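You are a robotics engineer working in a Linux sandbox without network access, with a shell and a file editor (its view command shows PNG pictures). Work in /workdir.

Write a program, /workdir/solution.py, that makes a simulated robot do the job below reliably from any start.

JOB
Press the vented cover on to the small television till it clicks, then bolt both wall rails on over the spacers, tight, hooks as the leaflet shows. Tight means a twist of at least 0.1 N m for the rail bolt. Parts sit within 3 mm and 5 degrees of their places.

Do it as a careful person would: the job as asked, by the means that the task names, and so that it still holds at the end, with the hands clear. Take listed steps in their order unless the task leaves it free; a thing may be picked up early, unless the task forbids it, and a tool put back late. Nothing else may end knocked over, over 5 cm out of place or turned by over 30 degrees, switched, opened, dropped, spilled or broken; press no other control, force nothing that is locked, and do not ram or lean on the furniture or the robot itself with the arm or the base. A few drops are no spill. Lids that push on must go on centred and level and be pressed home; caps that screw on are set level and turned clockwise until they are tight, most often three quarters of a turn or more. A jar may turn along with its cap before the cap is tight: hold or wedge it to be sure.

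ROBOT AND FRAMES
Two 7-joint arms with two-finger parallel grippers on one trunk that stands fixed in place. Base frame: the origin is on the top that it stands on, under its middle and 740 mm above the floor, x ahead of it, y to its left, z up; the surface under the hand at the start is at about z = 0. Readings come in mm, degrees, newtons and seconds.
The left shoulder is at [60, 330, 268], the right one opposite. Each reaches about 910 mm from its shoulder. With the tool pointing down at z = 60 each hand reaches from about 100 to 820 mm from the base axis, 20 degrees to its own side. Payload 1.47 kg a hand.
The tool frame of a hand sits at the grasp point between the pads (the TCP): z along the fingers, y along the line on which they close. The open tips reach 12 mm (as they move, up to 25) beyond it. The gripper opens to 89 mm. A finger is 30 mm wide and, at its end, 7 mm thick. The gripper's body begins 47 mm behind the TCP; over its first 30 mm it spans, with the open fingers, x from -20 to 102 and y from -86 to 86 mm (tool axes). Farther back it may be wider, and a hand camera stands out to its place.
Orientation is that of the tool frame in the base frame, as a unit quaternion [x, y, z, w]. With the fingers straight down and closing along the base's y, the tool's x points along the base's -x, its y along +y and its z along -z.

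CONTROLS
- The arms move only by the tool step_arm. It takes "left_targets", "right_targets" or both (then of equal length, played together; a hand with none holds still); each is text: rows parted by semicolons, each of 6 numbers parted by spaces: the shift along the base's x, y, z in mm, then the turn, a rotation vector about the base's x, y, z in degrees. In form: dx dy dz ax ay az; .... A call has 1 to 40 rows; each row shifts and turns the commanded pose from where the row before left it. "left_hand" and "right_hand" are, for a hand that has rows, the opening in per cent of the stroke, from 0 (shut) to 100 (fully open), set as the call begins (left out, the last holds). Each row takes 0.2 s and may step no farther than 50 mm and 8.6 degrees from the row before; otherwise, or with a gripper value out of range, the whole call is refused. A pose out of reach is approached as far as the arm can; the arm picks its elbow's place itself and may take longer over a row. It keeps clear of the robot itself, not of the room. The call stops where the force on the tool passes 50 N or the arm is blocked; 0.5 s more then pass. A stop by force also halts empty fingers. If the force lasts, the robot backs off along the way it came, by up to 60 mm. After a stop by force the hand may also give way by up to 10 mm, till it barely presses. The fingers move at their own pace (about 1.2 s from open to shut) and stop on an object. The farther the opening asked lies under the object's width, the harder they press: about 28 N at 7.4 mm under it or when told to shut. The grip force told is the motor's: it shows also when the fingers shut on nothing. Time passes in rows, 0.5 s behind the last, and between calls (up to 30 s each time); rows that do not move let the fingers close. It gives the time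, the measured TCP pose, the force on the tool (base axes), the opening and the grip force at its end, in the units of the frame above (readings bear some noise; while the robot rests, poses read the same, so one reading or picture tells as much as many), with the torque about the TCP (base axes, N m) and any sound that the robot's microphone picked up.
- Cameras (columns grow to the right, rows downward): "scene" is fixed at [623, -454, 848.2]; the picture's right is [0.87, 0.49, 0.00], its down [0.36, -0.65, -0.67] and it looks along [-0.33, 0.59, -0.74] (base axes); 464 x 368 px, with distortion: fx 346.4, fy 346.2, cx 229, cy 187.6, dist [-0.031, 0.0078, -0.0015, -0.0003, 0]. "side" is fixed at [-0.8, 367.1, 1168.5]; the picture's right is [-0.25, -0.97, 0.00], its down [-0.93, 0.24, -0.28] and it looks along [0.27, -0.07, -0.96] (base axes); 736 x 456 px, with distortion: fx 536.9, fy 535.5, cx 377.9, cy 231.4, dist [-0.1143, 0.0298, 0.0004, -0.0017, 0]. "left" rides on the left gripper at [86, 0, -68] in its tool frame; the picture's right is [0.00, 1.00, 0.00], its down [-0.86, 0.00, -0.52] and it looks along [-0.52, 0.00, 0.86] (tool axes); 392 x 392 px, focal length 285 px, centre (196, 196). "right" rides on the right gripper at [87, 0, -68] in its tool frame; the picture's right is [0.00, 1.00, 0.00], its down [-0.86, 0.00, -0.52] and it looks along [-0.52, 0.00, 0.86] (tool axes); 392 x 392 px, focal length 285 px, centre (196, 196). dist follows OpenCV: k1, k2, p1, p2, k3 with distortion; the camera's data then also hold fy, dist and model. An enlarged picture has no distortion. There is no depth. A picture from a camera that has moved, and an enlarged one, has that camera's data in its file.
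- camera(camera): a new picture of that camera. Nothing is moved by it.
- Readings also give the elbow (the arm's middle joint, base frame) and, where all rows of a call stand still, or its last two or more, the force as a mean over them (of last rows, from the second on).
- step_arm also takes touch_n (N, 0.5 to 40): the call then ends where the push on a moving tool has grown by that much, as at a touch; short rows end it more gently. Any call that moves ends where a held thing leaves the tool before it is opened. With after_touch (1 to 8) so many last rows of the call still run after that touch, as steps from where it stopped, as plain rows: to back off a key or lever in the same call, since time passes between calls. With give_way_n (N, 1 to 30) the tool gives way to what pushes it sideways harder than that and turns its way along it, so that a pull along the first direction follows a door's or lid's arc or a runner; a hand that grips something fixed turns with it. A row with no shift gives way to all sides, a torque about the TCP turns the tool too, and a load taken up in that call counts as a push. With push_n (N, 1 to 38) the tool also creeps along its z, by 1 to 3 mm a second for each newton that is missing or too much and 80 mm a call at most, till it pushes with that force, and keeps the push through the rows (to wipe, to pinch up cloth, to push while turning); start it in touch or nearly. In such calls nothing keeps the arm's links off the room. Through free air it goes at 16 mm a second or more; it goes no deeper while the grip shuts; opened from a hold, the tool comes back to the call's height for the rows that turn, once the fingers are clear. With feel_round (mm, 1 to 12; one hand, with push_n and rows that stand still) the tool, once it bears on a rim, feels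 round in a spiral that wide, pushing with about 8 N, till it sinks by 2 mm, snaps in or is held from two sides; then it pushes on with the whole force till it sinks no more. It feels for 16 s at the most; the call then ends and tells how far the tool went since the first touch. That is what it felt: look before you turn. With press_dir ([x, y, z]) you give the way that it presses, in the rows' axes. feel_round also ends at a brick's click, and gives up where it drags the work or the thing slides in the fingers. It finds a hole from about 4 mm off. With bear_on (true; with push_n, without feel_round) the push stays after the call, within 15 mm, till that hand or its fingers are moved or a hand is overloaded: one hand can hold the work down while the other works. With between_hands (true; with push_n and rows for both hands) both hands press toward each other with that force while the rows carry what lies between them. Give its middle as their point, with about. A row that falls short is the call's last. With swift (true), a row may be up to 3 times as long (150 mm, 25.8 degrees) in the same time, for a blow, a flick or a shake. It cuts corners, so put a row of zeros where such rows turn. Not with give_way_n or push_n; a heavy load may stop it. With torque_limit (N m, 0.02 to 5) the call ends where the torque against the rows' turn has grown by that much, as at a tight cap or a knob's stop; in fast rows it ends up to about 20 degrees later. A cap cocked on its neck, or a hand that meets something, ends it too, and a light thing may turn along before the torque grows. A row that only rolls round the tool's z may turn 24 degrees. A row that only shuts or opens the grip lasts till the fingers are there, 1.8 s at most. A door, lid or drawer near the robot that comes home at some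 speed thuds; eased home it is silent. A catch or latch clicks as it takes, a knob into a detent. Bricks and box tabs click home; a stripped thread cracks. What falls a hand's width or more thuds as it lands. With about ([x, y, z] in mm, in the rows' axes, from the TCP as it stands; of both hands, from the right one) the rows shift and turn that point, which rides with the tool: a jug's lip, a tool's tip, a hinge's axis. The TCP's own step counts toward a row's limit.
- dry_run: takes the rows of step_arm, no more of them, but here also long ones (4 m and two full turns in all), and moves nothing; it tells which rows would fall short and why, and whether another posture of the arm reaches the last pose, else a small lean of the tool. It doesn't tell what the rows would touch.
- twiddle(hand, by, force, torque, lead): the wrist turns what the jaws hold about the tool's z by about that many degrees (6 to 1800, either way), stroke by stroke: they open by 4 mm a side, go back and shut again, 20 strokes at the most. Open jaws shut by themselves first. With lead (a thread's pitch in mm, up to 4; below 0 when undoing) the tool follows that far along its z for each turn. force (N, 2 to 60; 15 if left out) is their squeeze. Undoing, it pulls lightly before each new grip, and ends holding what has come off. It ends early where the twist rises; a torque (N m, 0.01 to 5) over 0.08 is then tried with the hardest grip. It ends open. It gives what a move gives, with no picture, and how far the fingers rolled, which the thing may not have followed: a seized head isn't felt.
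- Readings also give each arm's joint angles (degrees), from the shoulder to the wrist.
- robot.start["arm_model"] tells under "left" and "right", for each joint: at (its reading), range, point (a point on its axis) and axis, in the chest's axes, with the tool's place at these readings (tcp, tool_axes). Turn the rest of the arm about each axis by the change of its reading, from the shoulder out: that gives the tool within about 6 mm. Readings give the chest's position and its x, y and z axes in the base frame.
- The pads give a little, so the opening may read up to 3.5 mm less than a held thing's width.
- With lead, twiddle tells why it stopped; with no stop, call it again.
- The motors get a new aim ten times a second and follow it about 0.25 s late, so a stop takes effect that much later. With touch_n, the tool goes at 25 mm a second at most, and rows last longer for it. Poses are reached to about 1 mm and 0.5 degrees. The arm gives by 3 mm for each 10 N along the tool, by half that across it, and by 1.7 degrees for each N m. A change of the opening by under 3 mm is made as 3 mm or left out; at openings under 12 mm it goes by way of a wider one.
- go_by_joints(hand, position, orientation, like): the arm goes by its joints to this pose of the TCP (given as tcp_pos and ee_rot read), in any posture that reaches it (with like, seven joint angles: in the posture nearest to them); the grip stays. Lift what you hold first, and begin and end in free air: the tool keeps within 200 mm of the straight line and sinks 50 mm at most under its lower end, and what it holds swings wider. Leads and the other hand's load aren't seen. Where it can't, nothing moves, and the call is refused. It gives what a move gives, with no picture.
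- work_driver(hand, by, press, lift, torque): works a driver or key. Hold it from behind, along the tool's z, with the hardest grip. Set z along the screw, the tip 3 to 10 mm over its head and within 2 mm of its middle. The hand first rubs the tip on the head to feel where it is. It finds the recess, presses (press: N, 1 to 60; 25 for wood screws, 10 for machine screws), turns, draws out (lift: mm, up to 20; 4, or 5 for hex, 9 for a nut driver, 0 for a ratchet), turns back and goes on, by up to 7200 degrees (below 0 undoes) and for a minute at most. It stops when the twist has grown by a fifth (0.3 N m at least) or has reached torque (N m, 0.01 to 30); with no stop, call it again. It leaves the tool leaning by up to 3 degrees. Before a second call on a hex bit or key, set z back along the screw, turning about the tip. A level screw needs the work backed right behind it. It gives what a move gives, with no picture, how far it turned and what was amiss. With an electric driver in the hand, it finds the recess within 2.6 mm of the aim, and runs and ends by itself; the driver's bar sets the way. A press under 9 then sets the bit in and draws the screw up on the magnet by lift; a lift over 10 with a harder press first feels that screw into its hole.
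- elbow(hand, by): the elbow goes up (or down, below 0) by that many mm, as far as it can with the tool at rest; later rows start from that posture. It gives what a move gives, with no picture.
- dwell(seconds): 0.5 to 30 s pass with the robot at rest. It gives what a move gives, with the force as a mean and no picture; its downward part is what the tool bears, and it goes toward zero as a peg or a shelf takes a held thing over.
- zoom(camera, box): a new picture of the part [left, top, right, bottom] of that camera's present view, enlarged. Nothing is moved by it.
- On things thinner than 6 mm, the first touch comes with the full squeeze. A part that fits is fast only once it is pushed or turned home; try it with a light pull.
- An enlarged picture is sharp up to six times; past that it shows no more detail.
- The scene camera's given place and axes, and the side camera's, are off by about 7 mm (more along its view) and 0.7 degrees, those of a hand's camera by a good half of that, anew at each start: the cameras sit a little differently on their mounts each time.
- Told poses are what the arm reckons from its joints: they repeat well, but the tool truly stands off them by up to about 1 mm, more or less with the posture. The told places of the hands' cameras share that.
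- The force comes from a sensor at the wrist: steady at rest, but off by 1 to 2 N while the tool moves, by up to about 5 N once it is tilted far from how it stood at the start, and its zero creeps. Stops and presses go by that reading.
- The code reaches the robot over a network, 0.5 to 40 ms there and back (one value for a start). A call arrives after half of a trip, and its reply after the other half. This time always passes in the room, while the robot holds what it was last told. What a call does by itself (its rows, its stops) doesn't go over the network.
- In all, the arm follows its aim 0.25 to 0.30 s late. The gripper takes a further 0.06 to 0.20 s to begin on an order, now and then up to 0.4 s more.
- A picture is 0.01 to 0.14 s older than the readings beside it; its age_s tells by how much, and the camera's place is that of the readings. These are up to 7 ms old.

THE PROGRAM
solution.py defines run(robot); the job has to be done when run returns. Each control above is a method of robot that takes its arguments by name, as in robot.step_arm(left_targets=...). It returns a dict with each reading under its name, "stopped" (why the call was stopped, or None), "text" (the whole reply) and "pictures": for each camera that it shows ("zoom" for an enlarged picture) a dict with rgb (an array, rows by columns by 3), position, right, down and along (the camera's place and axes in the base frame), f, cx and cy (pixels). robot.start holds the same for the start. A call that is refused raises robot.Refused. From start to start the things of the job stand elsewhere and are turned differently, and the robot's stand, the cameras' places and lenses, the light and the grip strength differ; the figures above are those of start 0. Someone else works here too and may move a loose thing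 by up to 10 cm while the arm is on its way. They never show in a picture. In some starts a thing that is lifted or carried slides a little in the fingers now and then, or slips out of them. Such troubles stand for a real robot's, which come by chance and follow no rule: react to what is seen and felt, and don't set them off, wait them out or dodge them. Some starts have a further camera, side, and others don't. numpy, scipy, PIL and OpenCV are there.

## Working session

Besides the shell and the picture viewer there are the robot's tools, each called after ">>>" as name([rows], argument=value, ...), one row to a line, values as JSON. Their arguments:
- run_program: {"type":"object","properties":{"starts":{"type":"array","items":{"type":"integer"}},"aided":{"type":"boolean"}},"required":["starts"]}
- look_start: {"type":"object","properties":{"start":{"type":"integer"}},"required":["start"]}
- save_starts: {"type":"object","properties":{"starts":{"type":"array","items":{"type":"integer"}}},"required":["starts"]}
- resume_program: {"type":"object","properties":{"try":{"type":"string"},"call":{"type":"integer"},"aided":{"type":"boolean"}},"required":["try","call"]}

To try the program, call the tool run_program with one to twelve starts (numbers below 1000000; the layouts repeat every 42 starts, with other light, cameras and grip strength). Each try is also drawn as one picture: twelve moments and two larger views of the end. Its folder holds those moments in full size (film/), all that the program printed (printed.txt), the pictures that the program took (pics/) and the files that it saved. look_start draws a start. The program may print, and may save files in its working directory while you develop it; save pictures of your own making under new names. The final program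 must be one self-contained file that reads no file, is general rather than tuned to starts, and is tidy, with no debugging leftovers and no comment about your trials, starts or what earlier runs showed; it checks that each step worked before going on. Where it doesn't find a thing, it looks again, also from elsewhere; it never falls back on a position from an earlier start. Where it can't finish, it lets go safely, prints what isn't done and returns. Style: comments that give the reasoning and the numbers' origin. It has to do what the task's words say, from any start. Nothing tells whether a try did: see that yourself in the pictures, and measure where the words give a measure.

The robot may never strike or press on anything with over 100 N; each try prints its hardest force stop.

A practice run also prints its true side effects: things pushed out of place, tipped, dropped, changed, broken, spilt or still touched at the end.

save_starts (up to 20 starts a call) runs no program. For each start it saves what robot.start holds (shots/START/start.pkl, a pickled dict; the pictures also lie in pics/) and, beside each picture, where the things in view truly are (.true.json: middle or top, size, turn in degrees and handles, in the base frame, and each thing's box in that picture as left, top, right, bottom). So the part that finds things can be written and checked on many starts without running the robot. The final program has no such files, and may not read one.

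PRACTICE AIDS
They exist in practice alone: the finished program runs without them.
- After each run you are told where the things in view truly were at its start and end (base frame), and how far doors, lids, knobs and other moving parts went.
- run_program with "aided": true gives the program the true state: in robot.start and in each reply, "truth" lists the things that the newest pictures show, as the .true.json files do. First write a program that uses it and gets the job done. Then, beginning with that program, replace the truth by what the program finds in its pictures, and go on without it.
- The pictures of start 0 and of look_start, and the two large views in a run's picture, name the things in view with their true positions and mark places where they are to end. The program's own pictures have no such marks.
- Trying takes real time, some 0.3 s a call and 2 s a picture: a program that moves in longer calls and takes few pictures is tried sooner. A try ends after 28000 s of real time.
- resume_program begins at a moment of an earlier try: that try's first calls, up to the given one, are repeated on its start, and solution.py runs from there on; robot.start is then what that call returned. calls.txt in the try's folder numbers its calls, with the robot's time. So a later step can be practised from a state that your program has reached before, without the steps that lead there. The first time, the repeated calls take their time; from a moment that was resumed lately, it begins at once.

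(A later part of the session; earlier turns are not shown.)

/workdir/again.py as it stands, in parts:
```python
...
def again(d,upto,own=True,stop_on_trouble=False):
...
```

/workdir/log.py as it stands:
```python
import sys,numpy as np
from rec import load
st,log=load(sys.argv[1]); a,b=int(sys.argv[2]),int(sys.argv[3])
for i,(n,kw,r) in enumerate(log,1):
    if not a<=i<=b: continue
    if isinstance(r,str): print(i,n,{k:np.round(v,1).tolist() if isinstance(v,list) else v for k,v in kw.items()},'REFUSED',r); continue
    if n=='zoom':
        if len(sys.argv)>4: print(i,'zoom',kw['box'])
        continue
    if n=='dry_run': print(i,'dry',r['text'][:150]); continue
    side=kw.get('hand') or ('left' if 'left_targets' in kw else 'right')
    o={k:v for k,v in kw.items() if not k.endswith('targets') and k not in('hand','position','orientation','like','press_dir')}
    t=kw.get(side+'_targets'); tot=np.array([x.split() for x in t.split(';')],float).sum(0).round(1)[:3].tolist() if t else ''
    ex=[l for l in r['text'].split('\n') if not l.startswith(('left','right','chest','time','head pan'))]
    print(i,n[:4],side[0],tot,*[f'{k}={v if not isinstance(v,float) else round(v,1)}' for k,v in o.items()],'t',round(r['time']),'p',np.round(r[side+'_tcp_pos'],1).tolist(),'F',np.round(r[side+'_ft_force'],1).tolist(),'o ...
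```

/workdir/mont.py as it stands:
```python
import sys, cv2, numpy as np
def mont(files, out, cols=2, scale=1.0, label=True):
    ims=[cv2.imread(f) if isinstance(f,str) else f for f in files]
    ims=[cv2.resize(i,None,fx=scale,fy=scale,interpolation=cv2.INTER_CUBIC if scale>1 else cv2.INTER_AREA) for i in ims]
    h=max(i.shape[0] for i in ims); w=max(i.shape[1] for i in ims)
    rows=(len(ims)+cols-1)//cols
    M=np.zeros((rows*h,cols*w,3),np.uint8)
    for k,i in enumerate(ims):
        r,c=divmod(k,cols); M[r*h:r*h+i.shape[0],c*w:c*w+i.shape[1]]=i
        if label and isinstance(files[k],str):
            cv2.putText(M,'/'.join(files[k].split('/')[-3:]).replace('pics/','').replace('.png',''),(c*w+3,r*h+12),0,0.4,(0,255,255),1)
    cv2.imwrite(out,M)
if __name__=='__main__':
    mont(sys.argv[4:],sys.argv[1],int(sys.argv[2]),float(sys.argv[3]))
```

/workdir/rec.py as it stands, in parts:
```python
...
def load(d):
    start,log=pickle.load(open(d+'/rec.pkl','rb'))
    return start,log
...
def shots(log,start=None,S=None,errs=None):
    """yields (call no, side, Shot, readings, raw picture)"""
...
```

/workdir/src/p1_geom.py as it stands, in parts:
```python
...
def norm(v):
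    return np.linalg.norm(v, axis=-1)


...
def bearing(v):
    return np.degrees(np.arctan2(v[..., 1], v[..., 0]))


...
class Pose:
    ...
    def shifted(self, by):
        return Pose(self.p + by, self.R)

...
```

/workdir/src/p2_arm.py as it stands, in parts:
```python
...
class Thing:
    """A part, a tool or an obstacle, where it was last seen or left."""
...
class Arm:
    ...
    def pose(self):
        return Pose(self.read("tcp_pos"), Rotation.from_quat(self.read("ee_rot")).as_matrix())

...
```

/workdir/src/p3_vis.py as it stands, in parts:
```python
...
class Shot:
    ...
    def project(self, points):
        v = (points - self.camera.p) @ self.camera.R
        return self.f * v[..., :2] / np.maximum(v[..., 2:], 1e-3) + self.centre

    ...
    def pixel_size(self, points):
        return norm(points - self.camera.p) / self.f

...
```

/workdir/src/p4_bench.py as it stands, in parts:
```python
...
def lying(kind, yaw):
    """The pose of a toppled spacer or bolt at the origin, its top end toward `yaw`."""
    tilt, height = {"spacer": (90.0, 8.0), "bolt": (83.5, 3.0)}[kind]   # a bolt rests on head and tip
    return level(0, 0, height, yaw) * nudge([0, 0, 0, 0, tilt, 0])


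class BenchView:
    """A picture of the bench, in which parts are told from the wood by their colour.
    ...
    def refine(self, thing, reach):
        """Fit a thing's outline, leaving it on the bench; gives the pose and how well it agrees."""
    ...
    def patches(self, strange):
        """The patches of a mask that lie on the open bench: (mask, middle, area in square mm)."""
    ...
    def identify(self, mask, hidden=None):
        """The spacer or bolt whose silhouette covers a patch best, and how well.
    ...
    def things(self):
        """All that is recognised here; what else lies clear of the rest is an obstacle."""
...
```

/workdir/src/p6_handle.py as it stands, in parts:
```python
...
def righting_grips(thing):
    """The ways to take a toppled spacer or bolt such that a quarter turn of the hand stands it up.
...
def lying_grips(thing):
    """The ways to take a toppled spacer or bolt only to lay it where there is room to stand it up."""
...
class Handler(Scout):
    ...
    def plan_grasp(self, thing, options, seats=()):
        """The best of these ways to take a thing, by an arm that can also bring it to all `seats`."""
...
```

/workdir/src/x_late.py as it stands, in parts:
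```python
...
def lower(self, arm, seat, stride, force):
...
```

>>> run_program(starts=[311,312,313,314], aided=true)

```text
start 311: the program ran to its end; ended at 475 s after 399 calls; force stops 0; side effects: none; picture: runs/042_start311/film.png
truly, at the start (base frame, mm): rail spacer middle [333.0, 323.0, 7.0], turned 65.0 degrees; rail spacer middle [420.0, 531.0, 7.0], turned -70.0 degrees; rail spacer middle [471.0, 397.0, 7.0], turned 126.0 degrees; rail spacer middle [245.0, 328.0, 7.0], turned 41.0 degrees; short wall rail middle [279.0, -228.0, 13.0], turned -87.0 degrees; short wall rail middle [287.0, -300.0, 13.0], turned 94.0 degrees; vented cover middle [170.0, 480.0, 19.0], turned 175.0 degrees; rail bolt middle [537.0, -345.0, 13.0], turned 171.0 degrees; rail bolt middle [405.0, -433.0, 13.0], turned -37.0 degrees; rail bolt middle [111.0, -73.0, 13.0], turned 143.0 degrees; rail bolt middle [191.0, -424.0, 13.0], turned -173.0 degrees; electric cross screwdriver middle [551.0, -241.0, 159.0], turned -65.0 degrees; way bar (green end pushed in: it drives in; red: o middle [547.0, -243.0, 108.0], slid to 5.0 (shut -5.0, open 5.0); small television middle [357.0, 60.0, 33.0], turned -90.0 degrees; leaflet middle [629.0, 61.0, 133.0], turned -90.0 degrees; electric cross screwdriver shaft middle [552.0, -241.0, 55.0], turned to 0.0 degrees (shut 0.0, open 360.0)
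truly, at the end (base frame, mm): rail spacer middle [334.0, 425.0, 7.0], turned 40.0 degrees; rail spacer middle [300.0, 10.0, 62.0], turned -175.0 degrees; rail spacer middle [401.0, 11.0, 62.0], turned 67.0 degrees; rail spacer middle [245.0, 328.0, 7.0], turned 41.0 degrees; short wall rail middle [279.0, -228.0, 13.0], turned -87.0 degrees; short wall rail middle [287.0, -300.0, 13.0], turned 94.0 degrees; vented cover middle [350.0, 60.0, 56.0], turned -90.0 degrees; rail bolt middle [537.0, -345.0, 13.0], turned 171.0 degrees; rail bolt middle [405.0, -433.0, 13.0], turned -37.0 degrees; rail bolt middle [111.0, -73.0, 13.0], turned 143.0 degrees; rail bolt middle [191.0, -424.0, 13.0], turned -173.0 degrees; coin middle [120.0, 852.0, 209.0], turned -90.0 degrees; job card middle [-20.0, 882.0, 208.0], turned 0.0 degrees
truly, parts that move: way bar (green end pushed in: it drives in; red: o slides from -5 (shut) to 5 (open) mm: 5 at the start, 5 to 5 on the way, 5 at the end; electric cross screwdriver shaft turns from 0 (shut) to 360 (open) degrees: 0 at the start, 0 to 0 on the way, 0 at the end
131 TROUBLE fit_spacer (1,) the spacer slipped out of the fingers
157 TROUBLE fit_spacer (1,) the spacer is not where it was
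192 TROUBLE fit_spacer (1,) the spacer is not where it was
257 TROUBLE fit_spacer (1,) the television is not where it was
285 TROUBLE fit_spacer (1,) the spacer had slid too far up the fingers
314 TROUBLE fit_spacer (1,) the spacer does not go into its well
347 TROUBLE fit_spacer (1,) the spacer does not go into its well
359 TROUBLE fit_spacer (1,) the spacer does not go into its well
Stopped, as the spacer does not go into its well. Not done: set spacer 2, set spacer 3, set spacer 4, lay the left rail, lay the right rail, put in bolt 1, put in bolt 2, put in bolt 3, put in bolt 4, tighten bolt 1, tighten bolt 2, tighten bolt 3, tighten bolt 4, put the driver back
calls 369 cpu 94

start 312: the program ran to its end; ended at 655 s after 557 calls; force stops 0; side effects: none; picture: runs/042_start312/film.png
truly, at the start (base frame, mm): rail spacer middle [480.0, 278.0, 7.0], turned -81.0 degrees; rail spacer middle [153.0, -14.0, 7.0], turned 104.0 degrees; rail spacer middle [483.0, 343.0, 7.0], turned 88.0 degrees; rail spacer middle [469.0, 232.0, 7.0], turned -82.0 degrees; short wall rail middle [118.0, -546.0, 13.0], turned 56.0 degrees; short wall rail middle [154.0, -161.0, 13.0], turned -161.0 degrees; vented cover middle [269.0, 366.0, 19.0], turned 105.0 degrees; rail bolt middle [431.0, -384.0, 13.0], turned -116.0 degrees; rail bolt middle [413.0, -450.0, 13.0], turned 142.0 degrees; rail bolt middle [337.0, -400.0, 13.0], turned 44.0 degrees; rail bolt middle [538.0, -532.0, 13.0], turned 34.0 degrees; electric cross screwdriver middle [550.0, -442.0, 159.0], turned -94.0 degrees; way bar (green end pushed in: it drives in; red: o middle [546.0, -442.0, 108.0], slid to 5.0 (shut -5.0, open 5.0); small television middle [357.0, -90.0,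 33.0], turned -90.0 degrees; electric cross screwdriver shaft middle [551.0, -442.0, 55.0], turned to 0.0 degrees (shut 0.0, open 360.0); leaflet middle [631.0, -90.0, 133.0], turned -90.0 degrees
truly, at the end (base frame, mm): rail spacer middle [401.0, -140.0, 62.0], turned -144.0 degrees; rail spacer middle [400.0, -40.0, 62.0], turned -166.0 degrees; rail spacer middle [301.0, -140.0, 62.0], turned 14.0 degrees; rail spacer middle [300.0, -41.0, 62.0], turned -155.0 degrees; short wall rail middle [349.0, -40.0, 82.0], turned -90.0 degrees; short wall rail middle [350.0, -140.0, 82.0], turned -90.0 degrees; vented cover middle [350.0, -90.0, 56.0], turned -90.0 degrees; rail bolt middle [300.0, -40.0, 62.0], turned -69.0 degrees; rail bolt middle [400.0, -140.0, 62.0], turned 121.0 degrees; rail bolt middle [400.0, -40.0, 62.0], turned 74.0 degrees; rail bolt middle [300.0, -140.0, 62.0], turned 26.0 degrees
truly, parts that move: way bar (green end pushed in: it drives in; red: o slides from -5 (shut) to 5 (open) mm: 5 at the start, 5 to 5 on the way, 5 at the end; electric cross screwdriver shaft turns from 0 (shut) to 360 (open) degrees: 0 at the start, -7674.2 to 0 on the way, -7674.2 at the end
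142 TROUBLE fit_spacer (1,) the spacer slipped out of the fingers
209 TROUBLE fit_spacer (2,) the spacer slipped out of the fingers
Done: the cover is on and both rails are bolted tight.
calls 508 cpu 71

start 313: the program ran to its end; ended at 798 s after 685 calls; force stops 0; side effects: none; picture: runs/042_start313/film.png
truly, at the start (base frame, mm): rail spacer middle [413.0, 524.0, 7.0], turned -50.0 degrees; rail spacer middle [405.0, 562.0, 7.0], turned -135.0 degrees; rail spacer middle [303.0, 396.0, 7.0], turned 17.0 degrees; rail spacer middle [360.0, 426.0, 7.0], turned -91.0 degrees; short wall rail middle [254.0, -181.0, 13.0], turned -88.0 degrees; short wall rail middle [380.0, -244.0, 13.0], turned 92.0 degrees; vented cover middle [242.0, 527.0, 19.0], turned 80.0 degrees; rail bolt middle [278.0, -356.0, 13.0], turned 24.0 degrees; rail bolt middle [436.0, -333.0, 13.0], turned 150.0 degrees; rail bolt middle [120.0, -185.0, 13.0], turned -47.0 degrees; rail bolt middle [415.0, -373.0, 13.0], turned 180.0 degrees; electric cross screwdriver middle [553.0, -252.0, 159.0], turned -101.0 degrees; way bar (green end pushed in: it drives in; red: o middle [549.0, -251.0, 108.0], slid to 5.0 (shut -5.0, open 5.0); leaflet middle [631.0, 110.0, 133.0], turned -90.0 degrees; small television middle [357.0, 110.0, 33.0], turned -90.0 degrees; electric cross screwdriver shaft middle [554.0, -252.0, 55.0], turned to 0.0 degrees (shut 0.0, open 360.0)
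truly, at the end (base frame, mm): rail spacer middle [401.0, 60.0, 62.0], turned -130.0 degrees; rail spacer middle [301.0, 59.0, 62.0], turned -176.0 degrees; rail spacer middle [400.0, 160.0, 62.0], turned 3.0 degrees; rail spacer middle [300.0, 160.0, 62.0], turned 122.0 degrees; short wall rail middle [350.0, 159.0, 82.0], turned -90.0 degrees; short wall rail middle [351.0, 60.0, 82.0], turned -90.0 degrees; vented cover middle [350.0, 110.0, 56.0], turned -90.0 degrees; rail bolt middle [300.0, 160.0, 62.0], turned -57.0 degrees; rail bolt middle [400.0, 60.0, 62.0], turned 88.0 degrees; rail bolt middle [400.0, 160.0, 62.0], turned 177.0 degrees; rail bolt middle [300.0, 60.0, 62.0], turned 109.0 degrees
truly, parts that move: way bar (green end pushed in: it drives in; red: o slides from -5 (shut) to 5 (open) mm: 5 at the start, 5 to 5 on the way, 5 at the end; electric cross screwdriver shaft turns from 0 (shut) to 360 (open) degrees: 0 at the start, -7651.4 to 0 on the way, -7651.4 at the end
142 TROUBLE fit_spacer (1,) the spacer slipped out of the fingers
212 TROUBLE fit_spacer (2,) the spacer slipped out of the fingers
310 TROUBLE fit_rail (2, 3) the rail slipped out of the fingers
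383 TROUBLE fit_rail (0, 1) the rail slipped out of the fingers
422 TROUBLE fit_rail (0, 1) the television is not where it was
Done: the cover is on and both rails are bolted tight.
calls 628 cpu 123

start 314: the program ran to its end; ended at 770 s after 738 calls; force stops 0; side effects: none; picture: runs/042_start314/film.png
truly, at the start (base frame, mm): rail spacer middle [422.0, 323.0, 7.0], turned 77.0 degrees; rail spacer middle [461.0, 321.0, 7.0], turned -116.0 degrees; rail spacer middle [362.0, 410.0, 7.0], turned -100.0 degrees; rail spacer middle [493.0, 454.0, 7.0], turned 75.0 degrees; short wall rail middle [349.0, -290.0, 13.0], turned -91.0 degrees; short wall rail middle [325.0, -355.0, 13.0], turned 82.0 degrees; vented cover middle [216.0, 385.0, 19.0], turned -91.0 degrees; rail bolt middle [108.0, -494.0, 13.0], turned -71.0 degrees; rail bolt middle [178.0, -469.0, 13.0], turned -62.0 degrees; rail bolt middle [202.0, -435.0, 13.0], turned -67.0 degrees; rail bolt middle [344.0, -478.0, 13.0], turned 73.0 degrees; small television middle [357.0, 10.0, 33.0], turned -90.0 degrees; leaflet middle [631.0, 10.0, 133.0], turned -90.0 degrees
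truly, at the end (base frame, mm): rail spacer middle [299.0, 60.0, 62.0], turned 28.0 degrees; rail spacer middle [400.0, -41.0, 62.0], turned -179.0 degrees; rail spacer middle [401.0, 60.0, 62.0], turned 169.0 degrees; rail spacer middle [300.0, -41.0, 62.0], turned -30.0 degrees; short wall rail middle [350.0, -41.0, 82.0], turned -90.0 degrees; short wall rail middle [351.0, 61.0, 82.0], turned -89.0 degrees; vented cover middle [350.0, 9.0, 56.0], turned -90.0 degrees; rail bolt middle [300.0, 59.0, 67.0], turned -1.0 degrees; rail bolt middle [520.0, -109.0, 4.0], turned 138.0 degrees; rail bolt middle [400.0, -40.0, 67.0], turned -40.0 degrees; rail bolt middle [300.0, -41.0, 67.0], turned -157.0 degrees
truly, parts that move: way bar (green end pushed in: it drives in; red: o slides from -5 (shut) to 5 (open) mm: 5 at the start, 5 to 5 on the way, 5 at the end; electric cross screwdriver shaft turns from 0 (shut) to 360 (open) degrees: 0 at the start, 0 to 0 on the way, 0 at the end
155 TROUBLE fit_spacer (1,) the spacer slipped out of the fingers
226 TROUBLE fit_spacer (2,) the spacer slipped out of the fingers
326 TROUBLE fit_rail (2, 3) the rail slipped out of the fingers
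404 TROUBLE fit_rail (0, 1) the rail slipped out of the fingers
515 TROUBLE fit_bolt (1,) the right arm was stopped: stopped (right hand): the held thing left the tool; the commanded pose is now the measured one
641 TROUBLE fit_bolt (3,) no hand can take a bolt
647 TROUBLE fit_bolt (3,) no hand can take a bolt
653 TROUBLE fit_bolt (3,) no hand can take a bolt
659 TROUBLE fit_bolt (3,) no hand can take a bolt
665 TROUBLE fit_bolt (3,) no hand can take a bolt
671 TROUBLE fit_bolt (3,) no hand can take a bolt
677 TROUBLE fit_bolt (3,) no hand can take a bolt
683 TROUBLE fit_bolt (3,) no hand can take a bolt
Stopped, as no hand can take a bolt. Not done: put in bolt 4, tighten bolt 1, tighten bolt 2, tighten bolt 3, tighten bolt 4, put the driver back
calls 686 cpu 244
```

```bash
cd /workdir; sed -n '/DROP spacer/,$p' runs/042_start311/notes.txt | grep -v "ring\|truth\|bore" | head -50 | cut -c1-170; echo; sed -n '/^50[0-9] /,$p' runs/042_start314/notes.txt | grep -v "ring\|truth\|bore\|slot" | head -70 | cut -c1-200; python3 log.py runs/042_start314 508 520 | cut -c1-200
```

```text
128 DROP spacer 11.8
130 after 0.0 7.0
131 TROUBLE fit_spacer (1,) the spacer slipped out of the fingers
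139 survey left [262. -46. 437.] {'cover': 0, 'spacer': 2, 'rail': 2, 'bolt': 4, 'driver': 1, 'bolt block': 1, 'other': 1}
154 fallen spacer 0.79 [398.9   9.8  61.2] 90 0
154 fallen spacer 0.72 [399.    9.3  64. ] 80 77
157 TROUBLE fit_spacer (1,) the spacer is not where it was
162 survey left [262. -46. 438.] {'cover': 0, 'spacer': 1, 'rail': 2, 'bolt': 4, 'driver': 1, 'bolt block': 1, 'other': 2}
177 fallen spacer 0.78 [399.1   9.7  61.4] 90 0
177 fallen spacer 0.76 [399.3   9.6  63.9] -172 104
182 survey left [ 331. -173.  424.] {'cover': 0, 'spacer': 2, 'rail': 2, 'bolt': 4, 'driver': 1, 'bolt block': 1, 'other': 3}
188 survey left [497. 523. 425.] {'cover': 0, 'spacer': 3, 'rail': 2, 'bolt': 4, 'driver': 1, 'bolt block': 1, 'other': 3}
192 TROUBLE fit_spacer (1,) the spacer is not where it was
197 survey left [263. -46. 436.] {'cover': 0, 'spacer': 0, 'rail': 2, 'bolt': 4, 'driver': 1, 'bolt block': 1, 'other': 4}
212 fallen spacer 0.8 [399.1   9.8  61.6] 90 0
212 fallen spacer 0.71 [399.1   9.6  64. ] 52 83
217 survey left [ 331. -173.  424.] {'cover': 0, 'spacer': 2, 'rail': 2, 'bolt': 4, 'driver': 1, 'bolt block': 1, 'other': 5}
223 survey left [497. 523. 426.] {'cover': 0, 'spacer': 3, 'rail': 2, 'bolt': 4, 'driver': 1, 'bolt block': 1, 'other': 5}
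245 measure spacer 1.0 [0.1 0.3 0. ]
248 measure spacer 1.0 [0.1 0.2 0. ]
251 grip spacer left 14.7 [-0.2  0.1  0.4] 0
252 in hand spacer 0 [-0.3 -0.2  0. ] 0.0 0.99
252 peek spacer off(tool) [-1.   0.8 -0. ] tilt 0 0.1 yaw 
254 in hand spacer 1 [ 0.  0. -0.] -0.2 0.91
254 peek spacer off(tool) [-1.4  0.7 -0.3] tilt 0 0.1 yaw 
256 in hand spacer 1 [0. 0. 0.] -0.4 0.83
256 peek spacer off(tool) [-1.4  0.4 -0.2] tilt 0 0.1 yaw 
257 mark 1 boss None
257 TROUBLE fit_spacer (1,) the television is not where it was
269 mark 0 spacer [0.5 0.3]
270 mark 1 boss [ 1.3 -1.7]
271 mark 2 boss [-0.1  0.6]
272 mark 3 boss [-0.2  1.3]
272 again 4 [ 0.3 -1.1  0. ] -0.5
278 in hand spacer 1 [0.  0.1 2.5] 0.2 0.83
278 peek spacer off(tool) [-0.4  0.1 -0.1] tilt 0 0.1 yaw 
281 in hand spacer 1 [ 0. -0.  0.] -0.2 0.97
281 peek spacer off(tool) [-1.   0.8 -0.6] tilt 0 0.2 yaw 
285 TROUBLE fit_spacer (1,) the spacer had slid too far up the fingers
290 measure spacer 1.0 [-0.4  0.8  0. ]
293 measure spacer 1.0 [0.2 0.4 0. ]
300 grip spacer left 16.0 [ 0.6 -0.3 -0.2] 0
301 in hand spacer 0 [ 0.  -0.2  0. ] 0.0 1.0
301 peek spacer off(tool) [-0.4  1.  -0. ] tilt 0 0.3 yaw 
303 in hand spacer 1 [-0.  0.  0.] -0.2 0.96
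303 peek spacer off(tool) [-0.5  0.9  0.1] tilt 0 0.3 yaw 
306 in hand spacer 1 [0.  0.  0.1] -0.2 0.8
306 peek spacer off(tool) [-1.3  0.5 -0.9] tilt 0 0.2 yaw 
307 mark 1 boss [-1.7 -7.1]
313 spacer touch 13.1

500 measure bolt 0.68 [-1.4  0.7  0. ]
503 measure bolt 0.69 [0.5 0.5 0. ]
510 grip bolt right 10.4 [ 0.3 -0.5 -0.2] 20
511 in hand bolt 0 [-1.1 -0.1  0. ] 0.0 0.82
511 peek bolt off(tool) [-0.6  0.2  0.2] tilt 1 0.1 yaw 
513 in hand bolt 1 [-0.  -0.   0.1] -0.7 0.84
513 peek bolt off(tool) [ 0.2  0.2 -0.1] tilt 1 0.1 yaw 
515 TROUBLE fit_bolt (1,) the right arm was stopped: stopped (right hand): the held thing left the tool; the commanded pose is now the measured one
522 survey right [ 505. -252.  426.] {'cover': 0, 'spacer': 0, 'rail': 0, 'bolt': 2, 'driver': 1, 'bolt block': 1, 'other': 2}
537 fallen bolt 0.46 [ 470.5 -183.7   23.8] 90 0
537 fallen bolt 0.64 [505.8 -60.5   8.5] -1 103
537 fallen bolt 0.52 [ 505.3 -112.7    7.9] 90 0
537 fallen bolt 0.63 [ 506.1 -143.4    9.5] 1 89
537 fallen bolt 0.56 [ 545.3 -143.8   59.3] 90 0
537 fallen bolt 0.58 [ 506.  -186.4    9.4] -179 88
542 survey right [ 504. -434.  425.] {'cover': 0, 'spacer': 0, 'rail': 0, 'bolt': 2, 'driver': 1, 'bolt block': 1, 'other': 2}
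548 survey right [265. 115. 438.] {'cover': 0, 'spacer': 0, 'rail': 0, 'bolt': 2, 'driver': 1, 'bolt block': 1, 'other': 2}
553 survey right [ 506. -254.  425.] {'cover': 0, 'spacer': 0, 'rail': 0, 'bolt': 2, 'driver': 1, 'bolt block': 1, 'other': 2}
558 survey right [382. 256. 436.] {'cover': 0, 'spacer': 0, 'rail': 0, 'bolt': 2, 'driver': 1, 'bolt block': 1, 'other': 2}
564 survey right [ 308. -373.  425.] {'cover': 0, 'spacer': 0, 'rail': 0, 'bolt': 2, 'driver': 1, 'bolt block': 1, 'other': 2}
580 fallen bolt 0.33 [400.7  59.2  60.5] 90 0
580 fallen bolt 0.4 [433.1  20.3  30. ] -174 96
580 fallen bolt 0.32 [300.7  59.8  62.8] 90 0
580 fallen bolt 0.45 [288.2  33.1  82.1] 167 65
580 fallen bolt 0.43 [245.1 203.5  18.5] 90 0
580 fallen bolt 0.7 [377.   24.3  76.2] -87 88
584 measure bolt 0.67 [-1.4  1.1  0. ]
587 measure bolt 0.68 [-0.6  0.5  0. ]
590 grip bolt right 10.8 [ 0.1 -0.1 -0.3] 20
591 in hand bolt 0 [-1.  -0.1  0. ] 0.0 1.0
591 peek bolt off(tool) [ 0.3  0.5 -0.1] tilt 0 0.2 yaw 
593 in hand bolt 1 [-0.  0.  0.] -0.3 0.96
593 peek bolt off(tool) [ 0.3  0.6 -0.3] tilt 0 0.2 yaw 
596 in hand bolt 1 [ 0. -0.  0.] -0.3 0.93
596 peek bolt off(tool) [ 0.1  1.1 -0.5] tilt 0 0.3 yaw 
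600 DROP bolt 20.9
602 after 0.0 6.9
606 mark 1 bolt [-0.2  0.3]
611 measure bolt 0.67 [-0.4  1.4  0. ]
614 measure bolt 0.69 [0.4 0.2 0. ]
617 grip bolt right 10.8 [ 0.2 -0.   0.2] 20
618 in hand bolt 0 [-0.9 -0.1  0. ] 0.0 1.0
618 peek bolt off(tool) [ 0.3  0.  -0.1] tilt 0 0.1 yaw 
620 in hand bolt 1 [ 0. -0.  0.] -0.5 0.95
620 peek bolt off(tool) [-0.2  0.3 -0.5] tilt 0 0.1 yaw 
624 in hand bolt 1 [0. 0. 0.] -0.4 0.98
624 peek bolt off(tool) [ 0.6  0.4 -0.5] tilt 0 0.2 yaw 
628 DROP bolt 18.6
630 after 10.4 18.5
630 bolt touch 18.5
631 bolt felt 4.5
634 mark 2 bolt [-0.1 -0. ]
641 TROUBLE fit_bolt (3,) no hand can take a bolt
647 TROUBLE fit_bolt (3,) no hand can take a bolt
653 TROUBLE fit_bolt (3,) no hand can take a bolt
659 TROUBLE fit_bolt (3,) no hand can take a bolt
665 TROUBLE fit_bolt (3,) no hand can take a bolt
671 TROUBLE fit_bolt (3,) no hand can take a bolt
677 TROUBLE fit_bolt (3,) no hand can take a bolt
683 TROUBLE fit_bolt (3,) no hand can take a bolt
508 step r [-0.2, 0.1, 0.0] t 565 p [183.5, -475.1, 75.0] F [-0.5, 0.4, 0.0] o 23.6
509 step r [-7.3, 7.3, -28.2] touch_n=7 t 566 p [176.8, -467.6, 47.3] F [-0.3, 0.3, 0.2] o 23.6
510 step r [0.0, 0.0, 0.0] right_hand=0.0 t 568 p [176.8, -467.6, 47.2] F [-0.3, 0.3, 0.2] o 10.4
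512 step r [19.3, -19.3, 75.2] t 569 p [196.2, -487.0, 122.2] F [-0.3, 0.4, 0.0] o 10.4
514 go_b r  t 571 p [415.5, -454.2, 301.6] F [0.2, 0.4, -0.2] o 10.4
515 go_b r  t 572 p [458.5, -190.7, 214.7] F [-0.9, 4.4, -4.3] o 0.0 heard: thud stopped (right hand): the held thing left the tool; the commanded pose is now the measured one
516 step r [0.0, 0.0, 0.0] t 573 p [463.7, -201.9, 219.3] F [-0.2, 0.2, -0.4] o 0.0
517 go_b r  t 575 p [505.0, -253.1, 424.1] F [0.2, -0.2, -0.4] o 0.0
518 step r [0.0, 0.0, 0.0] right_hand=100.0 t 578 p [504.8, -252.1, 425.6] F [-0.1, 0.0, 0.0] o 88.4
```

View /workdir/runs/042_start314/film.png

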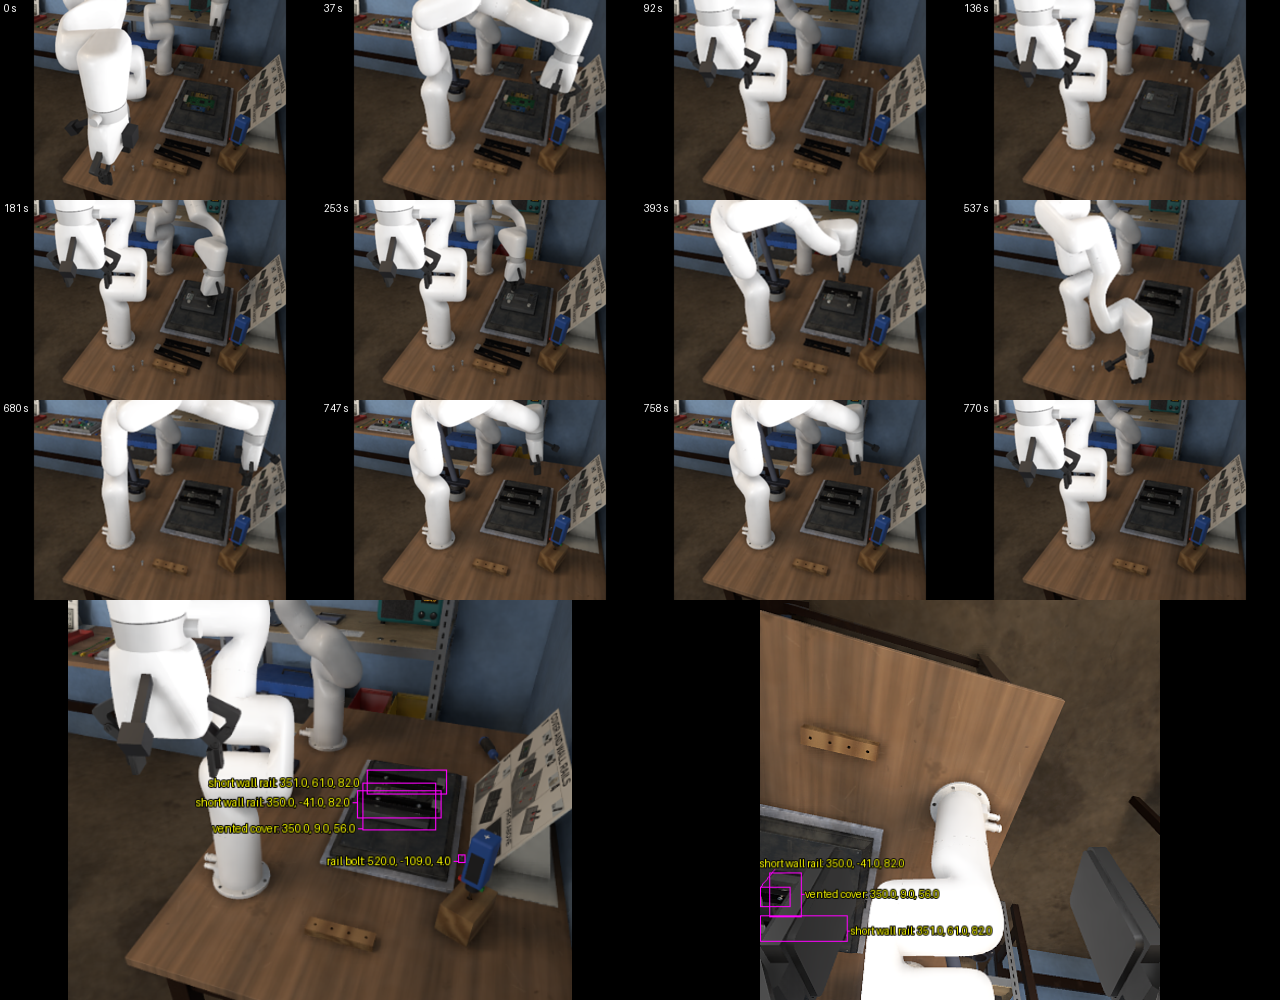

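```bash
cd /workdir; cat pano.py again.py rec.py; python3 pano.py runs/042_start314 3 0.7 522 527 532 537 553 570
```

```text
"""pano.py run first_call_of_4 [...] : panoramas (or single zooms with 'z' prefix) -> v/a.png"""
import sys,cv2,numpy as np
from rec import load,pic
from mont import mont
st,log=load(sys.argv[1]); ims=[]
for a in sys.argv[4:]:
    n=int(a.lstrip('z'))
    if a[0]=='z': im=cv2.resize(pic(log[n-1][2])['rgb'],(784,784))
    else:
        q=[pic(log[n-4+k][2])['rgb'] for k in range(4)]; im=np.vstack([np.hstack(q[:2]),np.hstack(q[2:])])
    im=im[...,::-1].copy(); cv2.putText(im,a,(3,24),0,0.8,(0,255,255),2); ims.append(im)
mont(ims,'v/a.png',int(sys.argv[2]),float(sys.argv[3]))
"""replays a recorded run through the Job offline: job=again(dir, upto_call[, module])"""
import importlib.util,sys,numpy as np,cv2
from rec import load
class End(BaseException): pass
class Refused(Exception): pass
class Fake:
    Refused=Refused
    def __init__(s,d,upto): s.start,s.log=load(d); s.n=0; s.upto=upto
    def __getattr__(s,name):
        def call(**kw):
            if s.n>=min(s.upto,len(s.log)): raise End()
            n,k,r=s.log[s.n]; s.n+=1
            if n!=name: print('DIVERGED at',s.n,n,name); raise End()
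            if isinstance(r,str): raise Refused(r)
            r=dict(r); r['pictures']={c:dict(p,rgb=cv2.imdecode(p['rgb'],1)) for c,p in r.get('pictures',{}).items()}
            return r
        return call
def module(path):
    spec=importlib.util.spec_from_file_location('sol',path); m=importlib.util.module_from_spec(spec); sys.modules['sol']=m; spec.loader.exec_module(m); return m
def again(d,upto,own=True,stop_on_trouble=False):
    m=module(d+'/solution.py' if own else 'solution.py'); m.peek=lambda a:None
    f=Fake(d,upto); job=m.Job(f)
    def note(*a):
        m.LOG.append((f.n,*a))
        if stop_on_trouble and f.n>=upto and str(a[0]).startswith('TROUBLE'): raise End()
    m.note=note
    try: job.run()
    except End: pass
    return m,job
import pickle,cv2,numpy as np,sys
def load(d):
    start,log=pickle.load(open(d+'/rec.pkl','rb'))
    return start,log
def pic(reply):
    p=dict(reply['pictures']['zoom']); p['rgb']=cv2.imdecode(p['rgb'],1); return p
if __name__=='__main__':
    # rec.py dir cols scale [from to step | list]
    from mont import mont
    st,log=load(sys.argv[1]); ims=[]
    sel=eval(sys.argv[4]) if len(sys.argv)>4 else range(1,len(log)+1)
    for i,(n,kw,r) in enumerate(log,1):
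        if n=='zoom' and i in sel:
            im=pic(r)['rgb'][...,::-1].copy(); cv2.putText(im,f"{i} {kw['camera'][0]}",(3,14),0,0.5,(0,255,255),1); ims.append(im)
    print(len(ims)); mont(ims,'v/a.png',int(sys.argv[2]),float(sys.argv[3]))
def shots(log,start=None,S=None,errs=None):
    """yields (call no, side, Shot, readings, raw picture)"""
    rd=dict(start or {})
    for i,(n,kw,r) in enumerate(log,1):
        if isinstance(r,str): continue
        rd.update(r)
        if n=='zoom':
            d=pic(r);side=kw['camera']
            u,_,vt=np.linalg.svd(np.array([d['right'],d['down'],d['along']]).T@S.CAMERA_AXES.T)
            tool=S.Pose(rd[side+'_tcp_pos'],u@vt)
            cam=tool*S.Pose(S.CAMERA_PLACE,S.CAMERA_AXES)
            if errs: cam=cam*S.nudge(errs[side])
            yield i,side,S.Shot(d['rgb'].astype(np.float32),d['f'],np.array([d['cx'],d['cy']])-.5,tool,cam,rd[side+'_opening']),dict(rd),d
```

View /workdir/v/a.png

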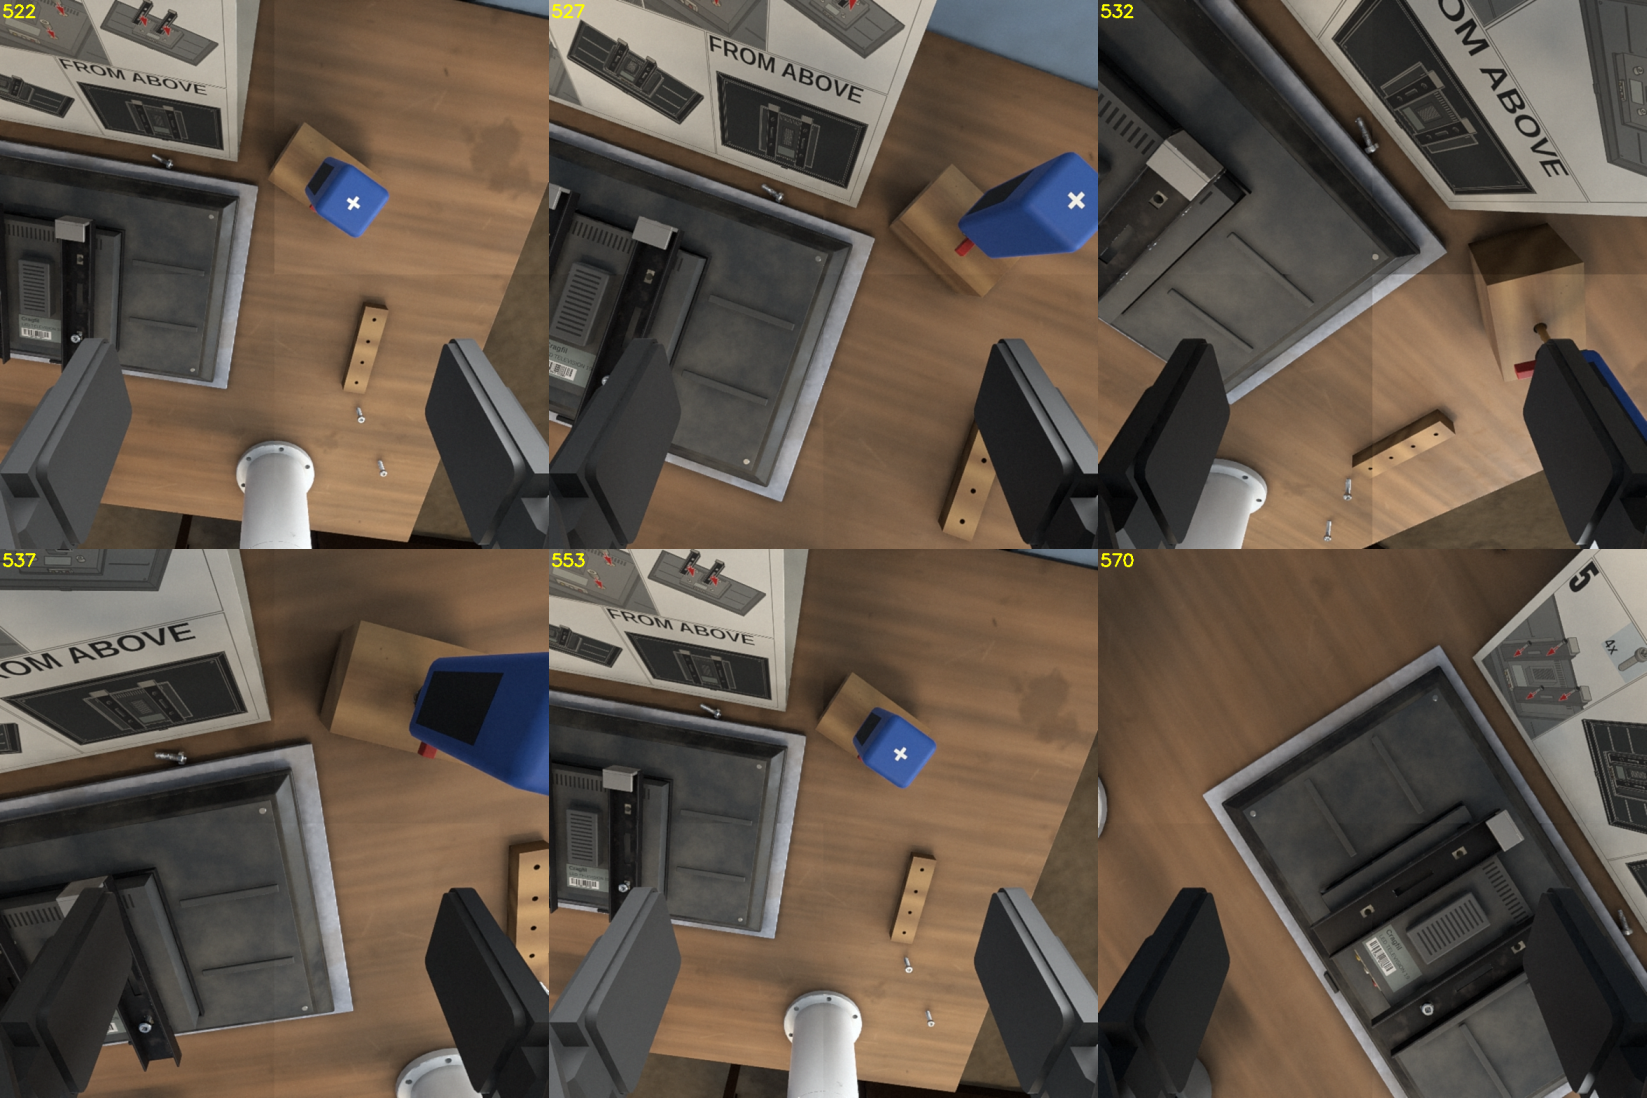

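```bash
cd /workdir; for d in runs/03[3-8]_* runs/042_*; do grep -h "fallen" $d/notes.txt 2>/dev/null | awk -v d=${d:5} '$4>0.62{print d, $0}'; done | cut -c1-90 | awk '{printf "%s | ", $0; if (NR%2==0) print ""}'; cat > /tmp/t1.py <<'E'
import sys,numpy as np,pickle
sys.path.insert(0,'/workdir')
from again import again
m,job=again('runs/042_start314',520)
print(job.room.tv.p, [(t.kind,t.pose.p.round()) for t in job.room.things if not t.fitted])
import dill
E
python3 /tmp/t1.py 2>&1 | tail -3
```

```text
033_start213 103 fallen cover 0.89 [393.5  46.6  47.8] -147 14 | 033_start213 165 fallen spacer 0.98 [435.1 -45.6  43.9] 90 0 | 
033_start213 165 fallen spacer 0.76 [435.  -45.7  44.4] 8 83 | 033_start213 250 fallen spacer 0.94 [409.5 -42.8  44. ] 90 0 | 
033_start213 333 fallen rail 0.77 [ 336.1 -293.6   53.5] -90 5 | 033_start215 96 fallen cover 0.93 [210.5 280.9  48.9] 85 21 | 
033_start215 159 fallen spacer 0.79 [279.  315.9  44.4] 35 92 | 033_start215 249 fallen spacer 0.88 [299.6 378.5  43.8] 90 0 | 
033_start215 249 fallen spacer 0.65 [299.6 378.1  44.9] 60 85 | 033_start217 100 fallen cover 0.95 [365.  307.8  60.8] -119 1 | 
033_start217 159 fallen spacer 0.67 [325.9 364.   45. ] 90 0 | 033_start217 159 fallen spacer 0.71 [324.  363.7  45.3] 22 84 | 
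033_start217 255 fallen spacer 0.87 [411.8 372.8  42.8] 90 0 | 034_start218 330 fallen bolt 0.65 [506.8   3.1  10.9] 1 94 | 
034_start218 450 fallen bolt 0.63 [213.5  30.7   8.1] 3 98 | 034_start218 539 fallen bolt 0.63 [354.8  59.5  68.5] -83 78 | 
034_start218 594 fallen bolt 0.66 [214.3  51.5   7.7] 2 91 | 034_start218 594 fallen bolt 0.63 [214.5 -88.2   8.5] 178 87 | 
034_start218 737 fallen bolt 0.7 [214.4  66.6   7.9] 4 91 | 034_start221 443 fallen bolt 0.92 [446.2  88.7  42.1] 147 79 | 
034_start221 533 fallen bolt 0.89 [446.   88.7  41.3] 147 80 | 034_start221 568 fallen bolt 0.98 [447.1  88.5  40.6] 146 80 | 
042_start311 154 fallen spacer 0.79 [398.9   9.8  61.2] 90 0 | 042_start311 154 fallen spacer 0.72 [399.    9.3  64. ] 80 77 | 
042_start311 177 fallen spacer 0.78 [399.1   9.7  61.4] 90 0 | 042_start311 177 fallen spacer 0.76 [399.3   9.6  63.9] -172 104 | 
042_start311 212 fallen spacer 0.8 [399.1   9.8  61.6] 90 0 | 042_start311 212 fallen spacer 0.71 [399.1   9.6  64. ] 52 83 | 
042_start312 165 fallen spacer 0.8 [ 399.2 -141.2   61.3] 90 0 | 042_start312 165 fallen spacer 0.74 [ 399.1 -141.7   63.8] 62 75 | 
042_start312 232 fallen spacer 0.83 [298.7 -41.5  61.9] 90 0 | 042_start312 232 fallen spacer 0.77 [298.6 -41.8  64.7] 109 105 | 
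042_start313 165 fallen spacer 0.83 [399.5  61.1  63. ] 90 0 | 042_start313 165 fallen spacer 0.64 [399.4  60.1  65.6] 39 85 | 
042_start313 235 fallen spacer 0.8 [300.3 160.4  62.9] 90 0 | 042_start313 235 fallen spacer 0.78 [300.3 160.   65.6] -176 104 | 
042_start313 333 fallen rail 0.81 [350.3 145.1  79.3] 91 26 | 042_start313 407 fallen rail 0.86 [350.4  74.6  80.3] 86 20 | 
042_start314 178 fallen spacer 0.78 [400.6 -40.7  62.9] 90 0 | 042_start314 178 fallen spacer 0.73 [400.5 -40.8  65. ] 62 94 | 
042_start314 249 fallen spacer 0.78 [301.1  59.2  62.5] 90 0 | 042_start314 249 fallen spacer 0.66 [286.2  25.6  51.6] 91 92 | 
042_start314 347 fallen rail 0.86 [350.5  43.   78.8] 90 25 | 042_start314 427 fallen rail 0.85 [349.3 -39.4  81.9] 90 0 | 
042_start314 537 fallen bolt 0.64 [505.8 -60.5   8.5] -1 103 | 042_start314 537 fallen bolt 0.63 [ 506.1 -143.4    9.5] 1 89 | 
042_start314 580 fallen bolt 0.7 [377.   24.3  76.2] -87 88 |   File "/tmp/t1.py", line 6, in <module>
    import dill
ModuleNotFoundError: No module named 'dill'
```

```bash
cd /workdir; cat > /tmp/t1.py <<'E'
import sys,numpy as np,pickle,cv2
sys.path.insert(0,'/workdir')
from again import again
from scipy import ndimage
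m,job=again('runs/042_start314',520)
from rec import load,shots
st,log=load('runs/042_start314')
errs={a.side:a.camera_error for a in job.arms}
S={i:s for i,side,s,rd,d in shots(log,st,m,errs) if 518<i<582}
def pan(n):
    a,b,c,d=(S[n-3+k].rgb for k in range(4))
    upper=np.hstack([a,b*a[:,-2:].sum()/b[:,:2].sum()]); lower=np.hstack([c,d*c[:,-2:].sum()/d[:,:2].sum()])
    return m.replace(S[n-3],rgb=np.vstack([upper,lower*upper[-2:].sum()/lower[:2].sum()]))
ims=[]
for n in (522,527,532,537,553):
    v=m.BenchView(pan(n),job.room); self=v
    strange, size = self.strange > 0.5, self.shot.pixel_size(self.ground)
    core = ndimage.distance_transform_edt(strange) * size > 20
    large = core.any() & (ndimage.distance_transform_edt(~core) * size < 20.5)
    px=v.shot.project(np.array([520,-109,4.])).astype(int)
    im=np.dstack([v.strange*255,large*255,ndimage.binary_opening(strange & ~large, iterations=2)*255]).astype(np.uint8)
    c=lambda im:cv2.resize(np.pad(im,((50,50),(50,50),(0,0)))[px[1]:px[1]+100,px[0]:px[0]+100],(300,300),interpolation=0)
    ims.append(np.vstack([c(im),c(v.shot.rgb[...,::-1].astype(np.uint8))]))
    for mask,middle,area in self.patches(ndimage.binary_opening(strange & ~large, iterations=2)):
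        if m.norm(middle[:2]-[520,-109])<30:
            t,sc=self.identify(mask); p,ag=self.refine(t,5)
            print(n,middle.round(),round(area),t.kind,t.toppled,round(sc,2),t.middle().round(1),round(m.bearing(t.pose.R[:,2])),round(ag,2))
cv2.imwrite('v/a.png',np.hstack(ims))
for yaw in (-132,48):
    t=m.Thing('bolt',m.lying('bolt',yaw)); t.pose=t.pose.shifted(np.array([520,-109,0])-t.middle()*[1,1,0]); job.room.things.append(t)
    g=job.plan_grasp(t,list(m.righting_grips(t))+list(m.lying_grips(t)))
    print(yaw,g and (g.arm.side,(t.pose*g.tool).p,(t.pose*g.tool).tilt)); job.room.things.remove(t)
print(job.room.tv.p)
E
python3 /tmp/t1.py 2>&1 | tail -12
```

```text
522 [ 520. -113.   12.] 246 bolt True 0.76 [ 519.8 -109.1    4.5] -100 0.83
527 [ 519. -112.   12.] 214 bolt True 0.83 [ 519.9 -108.5    4.5] -100 0.91
532 [ 521. -110.   12.] 204 bolt True 0.78 [ 520.2 -109.6    4.5] -110 0.84
537 [ 520. -113.   12.] 206 bolt True 0.8 [ 520.  -108.9    4.5] -110 0.81
553 [ 520. -113.   12.] 242 bolt True 0.79 [ 520.  -109.     4.5] -100 0.8
-132 None
48 None
[350.12935549   9.4469407    0.        ]
```

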